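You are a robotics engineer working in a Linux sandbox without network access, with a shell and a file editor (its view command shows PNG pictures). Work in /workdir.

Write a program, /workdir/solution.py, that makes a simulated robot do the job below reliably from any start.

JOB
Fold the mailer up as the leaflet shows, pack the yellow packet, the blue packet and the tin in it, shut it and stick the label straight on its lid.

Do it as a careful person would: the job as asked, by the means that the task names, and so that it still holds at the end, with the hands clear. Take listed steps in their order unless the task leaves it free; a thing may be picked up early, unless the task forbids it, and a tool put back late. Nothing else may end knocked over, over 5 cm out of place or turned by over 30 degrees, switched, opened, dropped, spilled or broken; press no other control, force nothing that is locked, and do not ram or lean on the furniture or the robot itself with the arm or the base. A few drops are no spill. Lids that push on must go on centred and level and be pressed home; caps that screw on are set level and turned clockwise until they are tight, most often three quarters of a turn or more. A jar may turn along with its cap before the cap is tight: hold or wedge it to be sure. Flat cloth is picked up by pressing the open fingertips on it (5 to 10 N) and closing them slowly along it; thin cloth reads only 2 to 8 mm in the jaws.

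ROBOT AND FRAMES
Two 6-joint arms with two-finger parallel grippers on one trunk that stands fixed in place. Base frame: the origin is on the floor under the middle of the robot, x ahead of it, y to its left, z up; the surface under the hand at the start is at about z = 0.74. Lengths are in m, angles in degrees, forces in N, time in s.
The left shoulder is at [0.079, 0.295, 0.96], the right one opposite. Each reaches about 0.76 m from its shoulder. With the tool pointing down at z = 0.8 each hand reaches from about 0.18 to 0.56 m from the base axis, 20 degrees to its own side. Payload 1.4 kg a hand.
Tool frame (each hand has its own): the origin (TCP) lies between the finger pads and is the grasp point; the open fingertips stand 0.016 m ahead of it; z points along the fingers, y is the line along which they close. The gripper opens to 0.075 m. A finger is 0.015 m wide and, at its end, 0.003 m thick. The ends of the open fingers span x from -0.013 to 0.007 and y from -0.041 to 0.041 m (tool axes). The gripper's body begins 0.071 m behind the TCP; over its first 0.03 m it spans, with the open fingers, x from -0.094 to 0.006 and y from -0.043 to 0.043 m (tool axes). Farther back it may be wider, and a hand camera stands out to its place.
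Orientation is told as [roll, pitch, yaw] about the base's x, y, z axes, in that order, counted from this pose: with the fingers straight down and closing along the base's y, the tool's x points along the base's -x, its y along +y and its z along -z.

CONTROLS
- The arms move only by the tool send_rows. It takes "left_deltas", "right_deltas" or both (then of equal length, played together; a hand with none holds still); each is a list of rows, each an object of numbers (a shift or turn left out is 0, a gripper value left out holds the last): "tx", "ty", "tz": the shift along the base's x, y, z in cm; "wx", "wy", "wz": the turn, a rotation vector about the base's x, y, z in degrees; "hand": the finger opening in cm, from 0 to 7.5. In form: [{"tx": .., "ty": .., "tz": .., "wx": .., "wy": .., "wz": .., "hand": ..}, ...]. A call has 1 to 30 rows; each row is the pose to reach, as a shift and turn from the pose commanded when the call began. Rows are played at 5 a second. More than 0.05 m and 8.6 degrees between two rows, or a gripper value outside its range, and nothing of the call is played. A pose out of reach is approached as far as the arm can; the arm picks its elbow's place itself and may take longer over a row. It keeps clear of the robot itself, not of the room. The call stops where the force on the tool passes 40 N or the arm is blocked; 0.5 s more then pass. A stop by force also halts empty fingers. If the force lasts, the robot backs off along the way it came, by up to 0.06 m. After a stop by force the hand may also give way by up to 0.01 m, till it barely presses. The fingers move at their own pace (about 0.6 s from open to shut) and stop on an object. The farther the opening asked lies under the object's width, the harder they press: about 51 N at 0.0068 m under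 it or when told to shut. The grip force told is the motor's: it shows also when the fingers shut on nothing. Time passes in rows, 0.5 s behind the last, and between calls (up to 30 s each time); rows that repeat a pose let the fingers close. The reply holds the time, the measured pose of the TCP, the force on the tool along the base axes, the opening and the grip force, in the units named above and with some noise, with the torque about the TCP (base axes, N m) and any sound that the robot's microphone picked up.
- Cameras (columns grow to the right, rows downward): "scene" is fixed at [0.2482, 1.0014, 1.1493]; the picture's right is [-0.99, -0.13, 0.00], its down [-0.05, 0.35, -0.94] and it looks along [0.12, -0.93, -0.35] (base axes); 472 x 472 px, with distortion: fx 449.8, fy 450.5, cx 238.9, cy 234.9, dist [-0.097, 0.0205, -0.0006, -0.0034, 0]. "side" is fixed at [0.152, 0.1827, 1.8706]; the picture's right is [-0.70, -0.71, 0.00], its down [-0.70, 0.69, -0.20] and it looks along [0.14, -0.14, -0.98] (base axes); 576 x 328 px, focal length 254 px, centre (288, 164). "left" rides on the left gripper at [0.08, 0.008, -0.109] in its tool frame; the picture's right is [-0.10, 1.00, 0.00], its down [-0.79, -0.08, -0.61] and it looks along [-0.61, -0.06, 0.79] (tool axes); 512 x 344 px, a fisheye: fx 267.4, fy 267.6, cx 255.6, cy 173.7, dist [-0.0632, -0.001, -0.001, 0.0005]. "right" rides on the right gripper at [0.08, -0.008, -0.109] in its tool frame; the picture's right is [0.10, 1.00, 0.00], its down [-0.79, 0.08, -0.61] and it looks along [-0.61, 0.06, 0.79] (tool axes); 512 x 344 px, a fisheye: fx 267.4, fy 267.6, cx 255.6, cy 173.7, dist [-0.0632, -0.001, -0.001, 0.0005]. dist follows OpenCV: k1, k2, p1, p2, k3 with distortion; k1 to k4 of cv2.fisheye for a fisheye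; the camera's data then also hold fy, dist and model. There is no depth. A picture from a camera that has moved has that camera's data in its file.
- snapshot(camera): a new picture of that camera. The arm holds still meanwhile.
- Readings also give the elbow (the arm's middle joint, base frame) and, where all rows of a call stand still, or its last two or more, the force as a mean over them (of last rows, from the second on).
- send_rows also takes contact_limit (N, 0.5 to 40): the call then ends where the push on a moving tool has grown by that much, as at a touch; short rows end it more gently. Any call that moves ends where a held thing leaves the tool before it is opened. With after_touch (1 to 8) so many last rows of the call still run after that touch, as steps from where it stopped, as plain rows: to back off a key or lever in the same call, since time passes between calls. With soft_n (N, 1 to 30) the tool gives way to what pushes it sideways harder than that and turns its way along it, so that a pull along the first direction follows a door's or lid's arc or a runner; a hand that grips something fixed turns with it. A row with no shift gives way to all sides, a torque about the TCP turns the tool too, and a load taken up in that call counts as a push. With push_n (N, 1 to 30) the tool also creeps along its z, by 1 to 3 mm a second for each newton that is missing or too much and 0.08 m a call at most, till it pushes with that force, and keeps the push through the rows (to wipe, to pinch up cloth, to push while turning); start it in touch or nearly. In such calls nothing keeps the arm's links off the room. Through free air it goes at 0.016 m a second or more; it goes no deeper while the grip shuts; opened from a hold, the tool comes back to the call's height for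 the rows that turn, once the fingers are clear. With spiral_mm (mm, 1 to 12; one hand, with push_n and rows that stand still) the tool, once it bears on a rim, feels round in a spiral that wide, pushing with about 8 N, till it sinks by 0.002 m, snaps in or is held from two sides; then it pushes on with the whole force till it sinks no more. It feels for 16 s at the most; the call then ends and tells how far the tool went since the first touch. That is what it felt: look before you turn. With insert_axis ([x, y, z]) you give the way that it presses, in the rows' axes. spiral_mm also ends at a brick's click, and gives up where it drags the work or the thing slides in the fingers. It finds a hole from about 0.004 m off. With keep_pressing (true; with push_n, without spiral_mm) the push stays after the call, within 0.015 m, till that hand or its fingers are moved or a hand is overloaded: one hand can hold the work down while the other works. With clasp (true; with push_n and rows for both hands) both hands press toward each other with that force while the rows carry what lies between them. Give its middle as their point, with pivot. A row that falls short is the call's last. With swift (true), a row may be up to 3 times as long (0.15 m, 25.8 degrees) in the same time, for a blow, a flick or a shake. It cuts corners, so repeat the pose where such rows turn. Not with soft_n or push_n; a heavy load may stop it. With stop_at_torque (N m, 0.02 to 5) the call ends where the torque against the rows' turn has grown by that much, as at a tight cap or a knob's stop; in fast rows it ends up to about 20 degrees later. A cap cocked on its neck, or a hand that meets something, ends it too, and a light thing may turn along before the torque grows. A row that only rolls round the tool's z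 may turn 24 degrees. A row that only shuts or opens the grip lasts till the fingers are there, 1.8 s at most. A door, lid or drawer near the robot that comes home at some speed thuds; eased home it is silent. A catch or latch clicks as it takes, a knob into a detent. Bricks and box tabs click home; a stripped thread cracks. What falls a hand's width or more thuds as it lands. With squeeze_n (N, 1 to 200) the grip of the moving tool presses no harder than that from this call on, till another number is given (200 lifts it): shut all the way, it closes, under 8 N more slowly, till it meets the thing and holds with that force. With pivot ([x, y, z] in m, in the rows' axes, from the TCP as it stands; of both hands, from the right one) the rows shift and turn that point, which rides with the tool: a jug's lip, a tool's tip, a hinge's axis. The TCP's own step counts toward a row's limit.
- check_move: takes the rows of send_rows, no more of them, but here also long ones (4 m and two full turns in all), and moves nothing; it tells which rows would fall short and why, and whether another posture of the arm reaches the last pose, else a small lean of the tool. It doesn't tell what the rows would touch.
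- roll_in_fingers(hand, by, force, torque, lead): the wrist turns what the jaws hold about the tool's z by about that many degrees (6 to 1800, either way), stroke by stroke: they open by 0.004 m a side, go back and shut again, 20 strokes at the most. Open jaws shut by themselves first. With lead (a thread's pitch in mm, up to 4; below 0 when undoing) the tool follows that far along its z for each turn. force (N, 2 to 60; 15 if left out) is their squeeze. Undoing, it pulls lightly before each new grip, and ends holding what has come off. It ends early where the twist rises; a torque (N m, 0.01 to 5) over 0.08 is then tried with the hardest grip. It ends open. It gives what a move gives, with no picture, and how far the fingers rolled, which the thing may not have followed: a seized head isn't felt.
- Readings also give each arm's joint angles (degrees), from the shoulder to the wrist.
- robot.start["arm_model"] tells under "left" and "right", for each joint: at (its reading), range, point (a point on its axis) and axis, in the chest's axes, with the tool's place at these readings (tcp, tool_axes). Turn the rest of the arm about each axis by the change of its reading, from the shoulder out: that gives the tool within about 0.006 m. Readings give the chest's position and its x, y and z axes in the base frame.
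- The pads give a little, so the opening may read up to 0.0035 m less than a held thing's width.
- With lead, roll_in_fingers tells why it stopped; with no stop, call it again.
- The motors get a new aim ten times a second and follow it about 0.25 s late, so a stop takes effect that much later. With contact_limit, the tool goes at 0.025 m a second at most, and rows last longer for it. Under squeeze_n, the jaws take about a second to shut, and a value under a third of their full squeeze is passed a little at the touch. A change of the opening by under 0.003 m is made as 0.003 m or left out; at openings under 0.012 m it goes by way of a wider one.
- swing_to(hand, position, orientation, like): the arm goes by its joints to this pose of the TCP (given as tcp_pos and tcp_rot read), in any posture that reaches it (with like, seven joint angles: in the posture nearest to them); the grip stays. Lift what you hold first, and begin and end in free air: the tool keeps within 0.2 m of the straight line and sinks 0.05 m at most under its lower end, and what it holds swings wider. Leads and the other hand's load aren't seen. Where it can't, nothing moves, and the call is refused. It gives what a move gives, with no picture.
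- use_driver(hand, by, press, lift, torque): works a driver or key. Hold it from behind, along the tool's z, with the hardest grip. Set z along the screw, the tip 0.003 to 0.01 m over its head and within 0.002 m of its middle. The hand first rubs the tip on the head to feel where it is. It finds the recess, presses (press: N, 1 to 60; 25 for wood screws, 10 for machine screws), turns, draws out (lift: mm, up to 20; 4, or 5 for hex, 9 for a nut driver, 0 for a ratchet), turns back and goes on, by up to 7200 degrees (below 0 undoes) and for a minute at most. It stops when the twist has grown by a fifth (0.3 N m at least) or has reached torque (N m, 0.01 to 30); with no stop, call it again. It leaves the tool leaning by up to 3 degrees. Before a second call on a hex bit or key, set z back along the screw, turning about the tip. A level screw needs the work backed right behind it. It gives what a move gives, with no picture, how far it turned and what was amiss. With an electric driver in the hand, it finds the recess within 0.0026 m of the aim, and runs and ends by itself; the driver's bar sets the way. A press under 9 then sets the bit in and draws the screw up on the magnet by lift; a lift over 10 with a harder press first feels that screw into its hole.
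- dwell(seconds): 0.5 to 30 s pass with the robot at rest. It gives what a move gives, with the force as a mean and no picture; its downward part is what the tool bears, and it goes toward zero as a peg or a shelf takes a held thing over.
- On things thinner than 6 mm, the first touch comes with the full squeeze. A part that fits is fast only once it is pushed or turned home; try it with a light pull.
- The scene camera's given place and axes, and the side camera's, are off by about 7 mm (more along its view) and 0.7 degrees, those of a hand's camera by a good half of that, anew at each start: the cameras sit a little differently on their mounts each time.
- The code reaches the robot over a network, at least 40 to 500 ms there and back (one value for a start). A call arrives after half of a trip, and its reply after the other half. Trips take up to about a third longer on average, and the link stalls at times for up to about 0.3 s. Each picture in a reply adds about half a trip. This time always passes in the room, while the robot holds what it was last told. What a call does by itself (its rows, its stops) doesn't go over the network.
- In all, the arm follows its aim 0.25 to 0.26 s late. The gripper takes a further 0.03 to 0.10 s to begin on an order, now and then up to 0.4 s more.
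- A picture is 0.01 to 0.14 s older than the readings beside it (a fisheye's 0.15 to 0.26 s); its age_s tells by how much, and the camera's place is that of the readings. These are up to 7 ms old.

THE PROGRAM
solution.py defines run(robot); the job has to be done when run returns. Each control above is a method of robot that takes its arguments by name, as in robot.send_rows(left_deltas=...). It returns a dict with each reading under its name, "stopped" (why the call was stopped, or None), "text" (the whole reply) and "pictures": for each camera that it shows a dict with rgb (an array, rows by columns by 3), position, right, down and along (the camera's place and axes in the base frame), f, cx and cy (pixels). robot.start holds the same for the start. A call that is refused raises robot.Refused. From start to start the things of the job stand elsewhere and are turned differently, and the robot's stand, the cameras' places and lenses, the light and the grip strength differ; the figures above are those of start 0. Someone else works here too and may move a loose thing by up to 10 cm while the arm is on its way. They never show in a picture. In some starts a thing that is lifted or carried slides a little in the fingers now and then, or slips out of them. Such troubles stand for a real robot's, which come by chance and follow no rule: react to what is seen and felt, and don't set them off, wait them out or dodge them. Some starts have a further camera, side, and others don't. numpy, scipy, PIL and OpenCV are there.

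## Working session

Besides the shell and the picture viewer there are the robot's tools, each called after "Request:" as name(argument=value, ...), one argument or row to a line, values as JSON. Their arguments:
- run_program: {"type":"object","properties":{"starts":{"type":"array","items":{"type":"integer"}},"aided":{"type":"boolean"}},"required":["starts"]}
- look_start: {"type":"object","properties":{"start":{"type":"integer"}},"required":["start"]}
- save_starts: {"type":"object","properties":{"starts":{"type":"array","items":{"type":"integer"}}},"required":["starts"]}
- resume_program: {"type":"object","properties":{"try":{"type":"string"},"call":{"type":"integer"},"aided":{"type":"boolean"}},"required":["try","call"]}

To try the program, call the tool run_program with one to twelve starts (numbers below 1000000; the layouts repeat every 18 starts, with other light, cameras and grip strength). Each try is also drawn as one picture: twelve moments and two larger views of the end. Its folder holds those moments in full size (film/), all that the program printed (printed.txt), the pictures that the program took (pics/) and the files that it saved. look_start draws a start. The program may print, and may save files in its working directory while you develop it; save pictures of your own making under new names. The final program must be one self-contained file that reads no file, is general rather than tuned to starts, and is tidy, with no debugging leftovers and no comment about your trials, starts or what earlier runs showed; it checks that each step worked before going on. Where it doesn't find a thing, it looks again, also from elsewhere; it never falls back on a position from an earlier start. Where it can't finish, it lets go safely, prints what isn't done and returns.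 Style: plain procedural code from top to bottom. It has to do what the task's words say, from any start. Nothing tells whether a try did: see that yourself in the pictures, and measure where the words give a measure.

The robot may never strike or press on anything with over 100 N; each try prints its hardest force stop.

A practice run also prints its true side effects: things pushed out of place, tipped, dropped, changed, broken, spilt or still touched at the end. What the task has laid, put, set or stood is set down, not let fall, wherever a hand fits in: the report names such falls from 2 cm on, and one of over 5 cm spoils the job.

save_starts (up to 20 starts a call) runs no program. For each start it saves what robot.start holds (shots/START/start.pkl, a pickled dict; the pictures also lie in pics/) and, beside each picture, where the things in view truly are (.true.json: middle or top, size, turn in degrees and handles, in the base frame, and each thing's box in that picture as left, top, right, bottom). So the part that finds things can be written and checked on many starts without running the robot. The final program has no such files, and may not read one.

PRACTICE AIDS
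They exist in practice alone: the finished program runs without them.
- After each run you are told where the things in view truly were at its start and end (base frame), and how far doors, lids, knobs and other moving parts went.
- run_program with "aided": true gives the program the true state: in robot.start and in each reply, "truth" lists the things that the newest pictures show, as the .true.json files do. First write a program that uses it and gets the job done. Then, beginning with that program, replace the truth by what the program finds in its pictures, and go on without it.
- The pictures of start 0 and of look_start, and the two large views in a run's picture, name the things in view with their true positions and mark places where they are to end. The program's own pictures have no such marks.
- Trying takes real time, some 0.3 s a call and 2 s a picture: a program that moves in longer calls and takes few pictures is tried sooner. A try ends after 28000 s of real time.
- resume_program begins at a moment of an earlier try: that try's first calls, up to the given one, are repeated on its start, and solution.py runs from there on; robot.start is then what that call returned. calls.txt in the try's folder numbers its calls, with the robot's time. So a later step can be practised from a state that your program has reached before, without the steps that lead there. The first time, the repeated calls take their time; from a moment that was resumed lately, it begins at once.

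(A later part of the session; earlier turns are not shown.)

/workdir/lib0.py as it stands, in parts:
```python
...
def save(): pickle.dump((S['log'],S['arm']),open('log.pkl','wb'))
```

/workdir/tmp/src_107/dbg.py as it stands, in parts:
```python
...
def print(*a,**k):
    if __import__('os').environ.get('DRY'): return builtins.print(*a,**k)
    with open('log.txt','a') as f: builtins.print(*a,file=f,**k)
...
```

View /workdir/runs/110_start381/film.png

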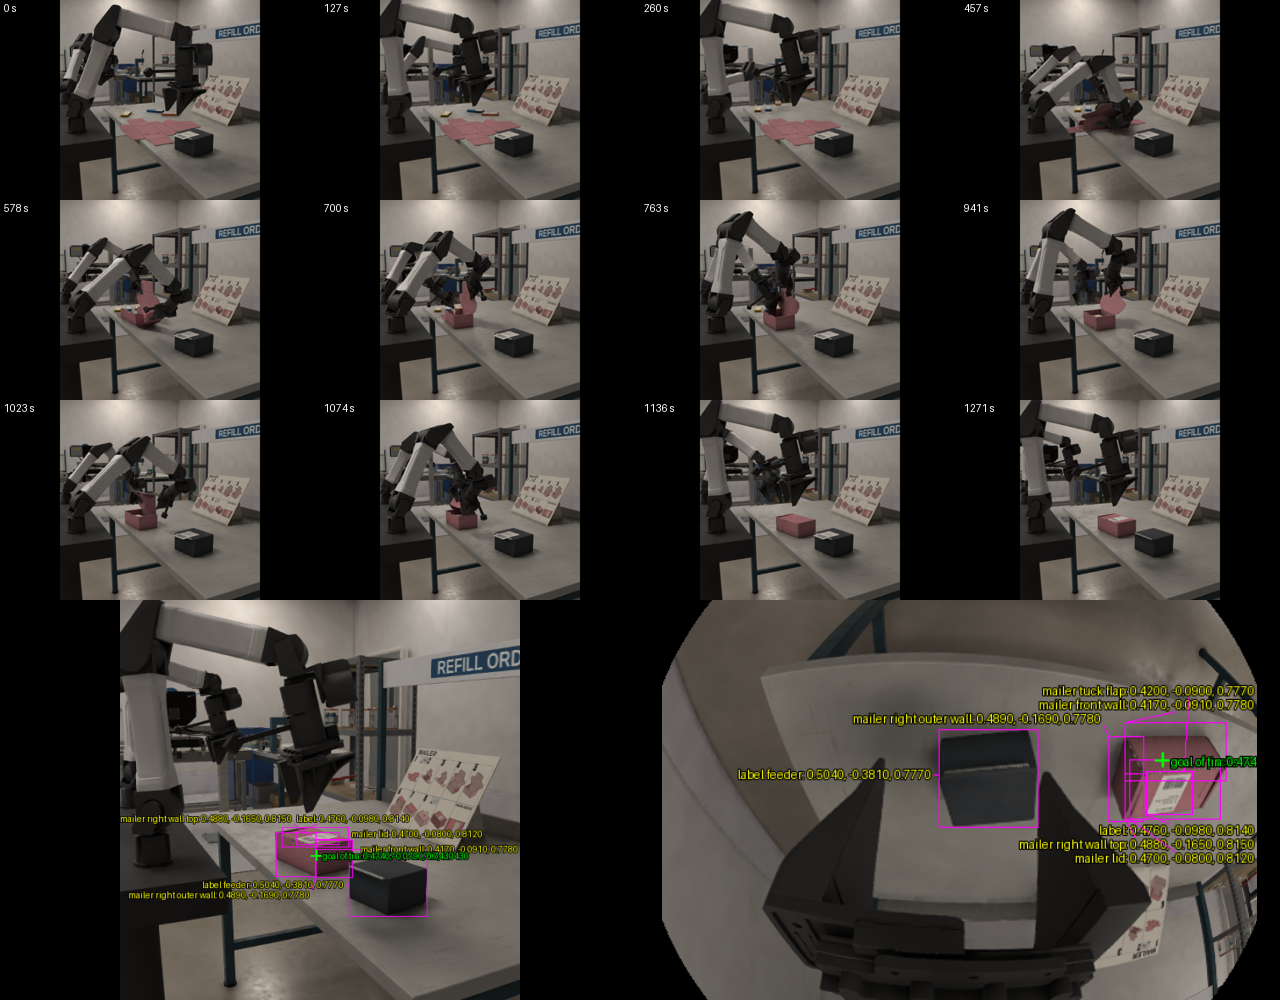

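```bash
cd /workdir; grep -n "^LABEL\|^LID\|label" solution.py | head -40; python3 - <<'E'
import numpy as np,glob
from PIL import Image,ImageDraw
D={372:((.441,-.063,-84),(.442,-.077,-84)),373:((.442,-.056,-82),(.442,-.072,-82)),374:((.449,-.064,-82),(.452,-.079,-83)),375:((.426,-.063,-82),(.428,-.078,-83)),376:((.446,-.026,-79),(.452,-.039,-79)),377:((.438,-.070,-83),(.444,-.086,-83)),378:((.453,-.052,-81),(.455,-.068,-81)),379:((.441,-.053,-81),(.445,-.066,-81)),380:((.445,-.061,-81),(.448,-.076,-81)),381:((.470,-.080,-78),(.476,-.098,-79)),382:((.461,-.056,-73),(.467,-.069,-73)),383:((.445,-.059,-82),(.449,-.073,-82))}
for s,(l,b) in D.items():
    a=np.radians(l[2]); d=np.array(b[:2])-l[:2]
    print(s,'along %.1f back %.1f turn %d'%(1e3*d@[np.cos(a),np.sin(a)],1e3*d@[-np.sin(a),np.cos(a)],b[2]-l[2]))
M=Image.new('RGB',(4*400,3*270))
for i,s in enumerate(D):
    p=sorted(glob.glob(f'runs/110_start{s}/pics/*_right.png')+glob.glob(f'runs/110_start{s}/pics/*_left.png'))[-1]
    im=Image.open(p).convert('RGB').resize((400,269)); ImageDraw.Draw(im).text((5,5),f'{s} {p[-14:]}',fill=(255,255,0))
    M.paste(im,(i%4*400,i//4*270))
M.save('tmp/ends_110.png')
E
```

```text
1:"""Fold a roll-end mailer, pack it, shut it and label it with two arms.
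5:base, X along its long side, Y toward the lid. Poses are 4 x 4 matrices in metres; places on the mailer, on the label
191:FEEDER = ((0, 0.038, -0.04), (0.06, 0.059, 0.04)), ((0, 0, -0.04), (0.03, 0.045, 0.04))  # the same, from the label
207:    """How far balls stay from the feeder and its overhanging label."""
213:    """Whether the pose is within the joints' range and clear of the robot's stand, the table and the label feeder."""
924:# ---------------------------------------------------------------- seeing the goods and the label
928:LABEL_HEIGHT = 0.075
979:def find_label(view):
980:    """The label's place on its feeder, if the picture shows it."""
993:def fit_label(view, place):
994:    """The label's exact place from its three edges on the dark feeder; None if they are not there."""
1017:def lid_shows_behind_label(view):
1018:    """Whether there is a strip of bare lid between the label's end and the lid's back edge."""
1023:def find_stuck_label(view):
1024:    """The label's x, y and yaw on the shut lid, if the picture shows it there."""
1095:def search_label():
1096:    """Look for the label where it last was, then all over the table's right part."""
1099:        place = find_label(overlook("right", np.array([x, y, TABLE + LABEL_HEIGHT]), 0.28))
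1103:    raise Failed("the label was not found")
1354:    """Find the label and the goods, and choose where to work."""
1355:    search_label()
2051:# ---------------------------------------------------------------- the label
2053:FREE = 72  # mm of the label that stick out of the jaws
2054:LABEL_WAYS = list(product((1, -1), range(-20, 21, 5), (64, 67, 70, 73, 76)))  # the tool's roll, skew and pitch
2057:def label_pose(frame, way, y, z, pitch, opening=0, finger=-1, down=0):
2058:    """A waypoint for the finger on the label's sticky side (-1) or on its face (1)."""
2064:    """Where the label belongs on the shut mailer."""
2068:def label_ease(box, way):
2069:    """How well the label can be taken and laid this way. The flatter the tool, the less the label has to be bent."""
2072:    taking = [label_pose(S["feeder"], way, *values)[0] for values in taking]
2073:    laying = [label_pose(lid_frame(box), way, *values)[0] for values in laying]
2091:def take_label(way):
2092:    """Hook the label's overhanging end up with one finger, pinch it with the other, and peel it off the feeder."""
2094:        return label_pose(place, way, y, z, pitch, opening, -1, down)
2104:    fits = [fit_label(view, place @ pose(p=(0, y, 0))) for y in (0, 0.015, 0.03)]
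2107:        search_label()
2132:    return label_pose(lid_frame(S["box"]), way, *values)
2135:def set_label(way):
2136:    """Set the label's free end on the lid, roll it down and open the jaws. Tells whether that end has stayed put."""
2152:    return lid_shows_behind_label(look("right"))
372 along 14.0 back -0.5 turn 0
373 along 15.8 back -2.2 turn 0
374 along 15.3 back 0.9 turn -1
375 along 15.1 back -0.1 turn -1
376 along 13.9 back 3.4 turn 0
377 along 16.6 back 4.0 turn 0
378 along 16.1 back -0.5 turn 0
379 along 13.5 back 1.9 turn 0
380 along 15.3 back 0.6 turn 0
381 along 18.9 back 2.1 turn -1
382 along 14.2 back 1.9 turn 0
383 along 14.4 back 2.0 turn 0
```

View /workdir/tmp/ends_110.png

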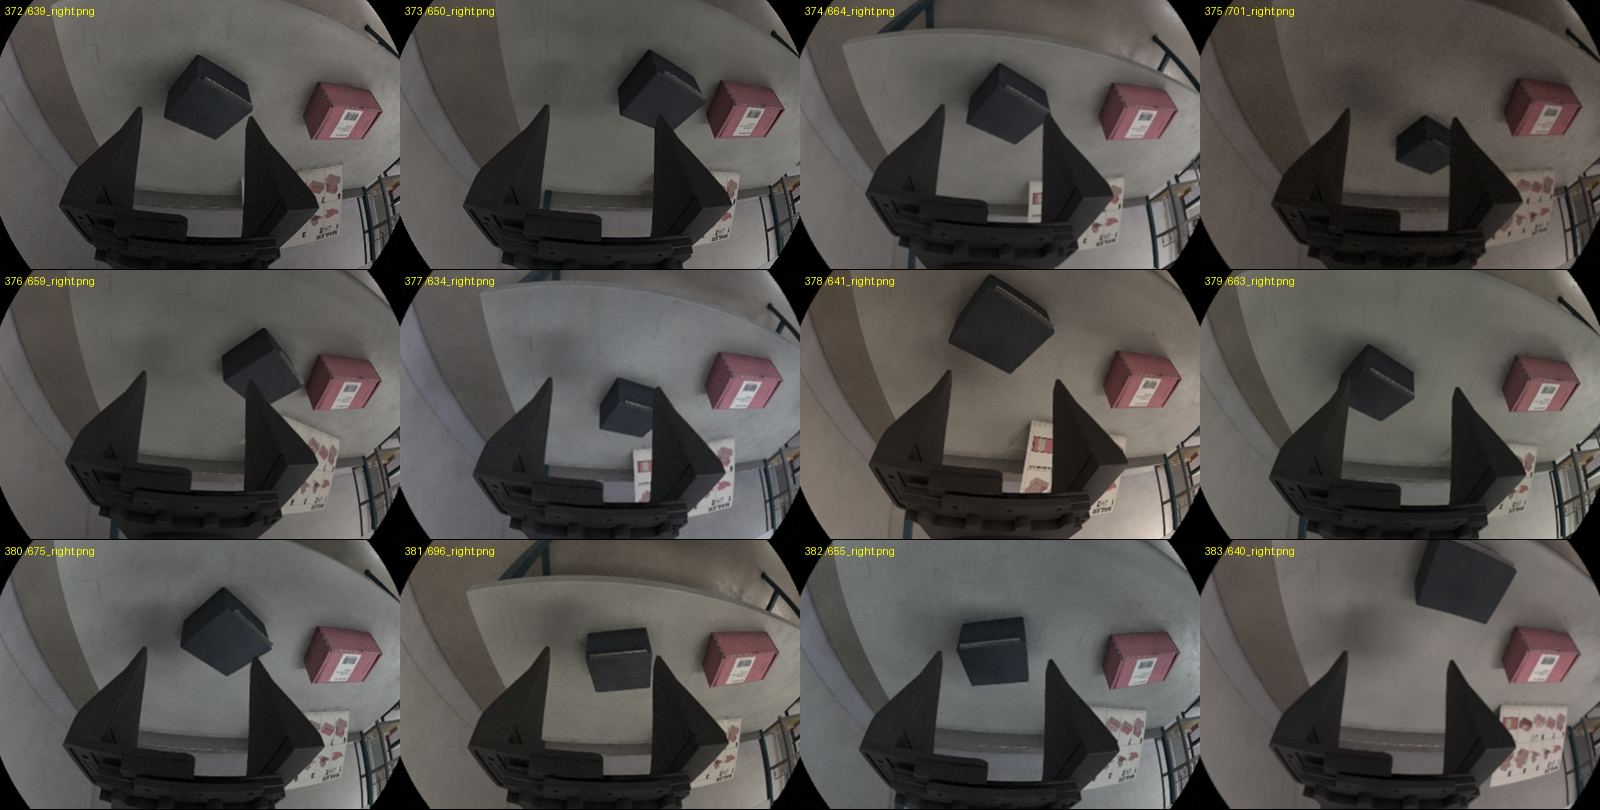

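```bash
cd /workdir; sed -n 2051,2252p solution.py; grep -n -i "open(\|pickle\|truth\|DBG\|imwrite\|\.save(" solution.py
```

```text
# ---------------------------------------------------------------- the label

FREE = 72  # mm of the label that stick out of the jaws
LABEL_WAYS = list(product((1, -1), range(-20, 21, 5), (64, 67, 70, 73, 76)))  # the tool's roll, skew and pitch


def label_pose(frame, way, y, z, pitch, opening=0, finger=-1, down=0):
    """A waypoint for the finger on the label's sticky side (-1) or on its face (1)."""
    R = turn((1, 0, 0), -pitch) @ turn(UP, way[1]) @ axes((0, 1, 0), (way[0], 0, 0))
    return frame @ tool((0, y, z), R, (0, finger * np.sign(R[1, 1]) * opening / 2, 16)), -down * UP, opening


def lid_frame(box):
    """Where the label belongs on the shut mailer."""
    return box @ pose(p=(0.012, 0, 0.075))


def label_ease(box, way):
    """How well the label can be taken and laid this way. The flatter the tool, the less the label has to be bent."""
    taking = ((-51, 45, 76, OPEN), (-28, 8, way[2]), (30, 0, way[2]), (25, 110, way[2]))
    laying = ((10, 77, 60), (-22, 9, 60), (-22, 9, 90, 30), (22, 0, 95, 44, 1), (8, 40, 90, 75, 1))
    taking = [label_pose(S["feeder"], way, *values)[0] for values in taking]
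    laying = [label_pose(lid_frame(box), way, *values)[0] for values in laying]
    covers = [balls("right", T) for T in taking]
    stand = min((from_block(centres, *STAND) - radii).min() for centres, radii in covers) * 1000
    reach = min(spare("right", T) for T in taking + laying)
    return min(reach, 14) + min(stand, 18) - 0.4 * abs(way[1]) - 0.3 * way[2]


def push_mailer(goal):
    """Push the shut mailer to the right with the open left fingers."""
    R, start = lean(0, 45), S["box"]
    use_tip("left")
    glide("left", at((-165, 0, 150), lean(0, 40)), 70)
    go("left", at((-120, 0, 25), R), rest=0)
    go("left", [between(start, goal, s) @ tool((-90, 0, 25), R) for s in np.linspace(0, 1, 6)], step=0.012)
    S["box"] = goal
    go("left", [at((-120, 0, 40), R), at((-165, 0, 150), lean(0, 40))])


def take_label(way):
    """Hook the label's overhanging end up with one finger, pinch it with the other, and peel it off the feeder."""
    def near(y, z, opening=0, down=0, pitch=way[2]):
        return label_pose(place, way, y, z, pitch, opening, -1, down)

    def hooked(bend, opening, more=0):
        y = -13.7 - 30 * cosd(bend) + 13 * cosd(way[2]) / sind(way[2])
        return near(y + more, 30 * sind(bend) - 13, opening)

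    use_tip("right")
    place = S["feeder"]
    glide("right", near(-51, 45, OPEN, pitch=76)[0], OPEN)
    view = look("right")
    fits = [fit_label(view, place @ pose(p=(0, y, 0))) for y in (0, 0.015, 0.03)]
    place = next((fit for fit in fits if fit is not None), None)
    if place is None:
        search_label()
        return False
    for y in (30, 0):  # pressed down, its far part stays put while the end is raised
        go("right", near(y, 10), step=0.02, rest=0)
        go("right", [near(y, 0, 0, down) for down in (0, 6, 6, 0)] + [near(y, 10)], step=0.004, rest=0)
    wide, bend = (np.interp(way[2], (64, 76), ends) for ends in ((38, 57), (43, 50)))
    go("right", near(-52, 30, wide), step=0.02, rest=0)
    go("right", [near(-52, 0, wide), hooked(0, wide, -9)], step=0.008)
    go("right", [hooked(0, wide), hooked(20, wide)], step=0.002)
    go("right", [hooked(angle, wide) for angle in np.linspace(20, bend, 4)[1:]], step=0.0015)
    closing = [hooked(bend, wide - 6, -1.5), hooked(bend, 29, -1), hooked(bend, 20)]
    go("right", closing, step=0.001, rest=4, squeeze_n=8)
    if width("right") > 25:  # it has doubled up between the fingers
        go("right", [near(-38, 10, 50), near(-45, 0, 50), near(-53, 0, 50)], step=0.002, squeeze_n=200)
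        go("right", near(-53, 45, OPEN), step=0.008)
        return False
    go("right", [hooked(bend + 2, opening, 0.7) for opening in (15, 10, 5, 0)], rest=4, squeeze_n=200)
    go("right", near(-18, 40), step=0.005, rest=0)
    go("right", [near(10, 70), near(25, 110)], step=0.008, rest=4)
    view = look("right")
    spots = apply(place, np.array(list(product((-24, -18, -12, 12, 18, 24), (25, 30, 35, 40), [0]))) / 1000)
    return np.median(sample(view["light"], project(view, spots))) < 0.8 * np.percentile(view["light"], 70)


def over_lid(way, *values):
    return label_pose(lid_frame(S["box"]), way, *values)


def set_label(way):
    """Set the label's free end on the lid, roll it down and open the jaws. Tells whether that end has stayed put."""
    def swung(angle, radius, lift=0):
        return over_lid(way, 46.5 - radius * cosd(angle), radius * sind(angle) + lift, 60)

    glide("right", swung(60, FREE, 45)[0])
    known = S["box"]
    find_mailer()
    if gap(known, S["box"])[0] < 0.015:  # the earlier pictures were taken from nearer by
        S["box"] = known
    go("right", swung(60, FREE, 25), rest=0)
    go("right", swung(60, FREE, -4), step=0.004)
    rolling = [swung(angle, FREE - less, -less) for angle, less in ((50, 3), (40, 3), (30, 3), (20, 2.5))]
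    go("right", rolling + [swung(8, FREE - 3)], step=0.005)
    go("right", [over_lid(way, -22, 7, 60, 0, -1, down) for down in (1, 2, 3)], rest=5)  # so that it sticks
    height = tip_place("right")[2] - LABEL_HEIGHT * 1000
    go("right", [over_lid(way, -22, height, 60 + opening, opening) for opening in range(0, 31, 6)], step=0.005, rest=5)
    return lid_shows_behind_label(look("right"))


def lay_label(way):
    """Lay the label on the lid and peel the fingers off it."""
    def place(*values):
        return over_lid(way, *values)

    for attempt in range(3):
        if attempt:  # it has not stuck and has sprung straight: take it up again
            go("right", [place(-22, 9, 60 + opening, opening) for opening in range(30, -1, -6)], step=0.005, rest=5)
            go("right", place(-5, 70, 60), step=0.005, rest=0)
        if set_label(way):
            break
    for y in (22, 8):
        go("right", place(y, 7, 92, y + 22, 1), rest=1)
        go("right", [place(y, 0, 95, y + 22, 1, down) for down in (0, 4, 4, 0)], step=0.004, rest=0)
        go("right", place(y, 7, 95, y + 22, 1) if y > 8 else place(y, 0, 95, y + 22, 1, 4))
    go("right", [place(8, 0, 95, opening, 1, 4) for opening in range(33, 76, 3)])
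    go("right", [place(8, 0, 95, 75, 1), place(8, 40, 90, 75, 1)], step=0.006)


def press_label(way):
    """Press the label down all along its length."""
    def place(y, z, down=0):
        return over_lid(way, y, z, pitch, 0, 1, down)

    def ease(pitch):
        return min(10, *(spare("right", over_lid(way, y, 0, pitch)[0]) for y in (-40, 40)))

    pitch = max((90, 80, 70, 60), key=ease)
    go("right", place(0, 30), rest=0)
    for y in (0, 10, 20, 30, 40, -10, -20, -30, -40):
        go("right", place(y, 9), rest=0)
        go("right", [place(y, 0), place(y, 0, 5), place(y, 0, 5), place(y, 0), place(y, 9)], step=0.004, rest=0)
    go("right", over_lid(way, 0, 50, 70)[0])


def label_mailer():
    """Move the mailer over to the feeder, stick the label on, and see that it lies straight on the shut lid."""
    search_label()
    glide("right", parked("right"))
    x, y = S["box"][0, 3] + 0.02, max(S["feeder"][1, 3] + 0.21, -0.06)
    goals = [on_table(x, y, yaw) for yaw in (-82, -72, -62)]
    push_mailer(max(goals, key=lambda box: max(label_ease(box, way) for way in LABEL_WAYS)))
    find_mailer()
    glide("left", parked("left"), OPEN)
    way = max(LABEL_WAYS, key=lambda way: label_ease(S["box"], way))
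    repeat(take_label, "the label could not be taken off its feeder", way, times=6)
    lay_label(way)
    locate()
    press_label(way)
    place = find_stuck_label(overlook("right", lid_frame(S["box"])[:3, 3], 0.25))
    glide("right", parked("right"), OPEN)
    if place is None or abs(place[2]) > 6 or abs(place[1]) > 0.018:
        raise Failed("the label does not lie straight on the lid")
    if not locate("lid") or S["angles"]["lid"] < 82:
        raise Failed("the lid is not seen to be shut")


# ---------------------------------------------------------------- the job

def withdraw(hand):
    """Set down a good that is held, let go, and take the hand up and out of the way."""
    S["aim"][hand] = true_pose(hand)
    if hand == "left" and holds_good() and S["grip"][hand] == 0:
        for _ in range(60):
            go(hand, shifted(S["aim"][hand], -0.004 * UP))
            if true_pose(hand)[2, 3] > S["aim"][hand][2, 3] + 0.005:
                break
    go(hand, S["aim"][hand], min(width(hand) + 20, OPEN))
    draw_back(hand, 80)
    glide(hand, shifted(parked(hand), UP * 0.05))


STEPS = (("finding the blank", calibrate),
         ("finding the goods and the label", set_out),
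         ("making room", clear_goods),
         ("turning the blank", turn_blank),
         ("the front and back walls", fold_long_walls),
         ("turning the mailer", face_robot),
         ("the side walls", fold_sides),
         ("packing", pack),
         ("the lid's flaps", fold_flaps),
         ("shutting", shut),
         ("the label", label_mailer))


def run(robot):
    """Do the steps in their order; where one cannot be done, let go and say what is left."""
    start_up(robot)
    for i, (_, step) in enumerate(STEPS):
        try:
            step()
        except (Failed, robot.Refused, ValueError) as trouble:
            print(f"Stopped because {trouble}. Not done: {', '.join(name for name, _ in STEPS[i:])}.")
            for hand in HANDS:
                with suppress(Failed, robot.Refused, ValueError):
                    withdraw(hand)
            return
    print("The mailer is folded, packed, shut and labelled.")
```

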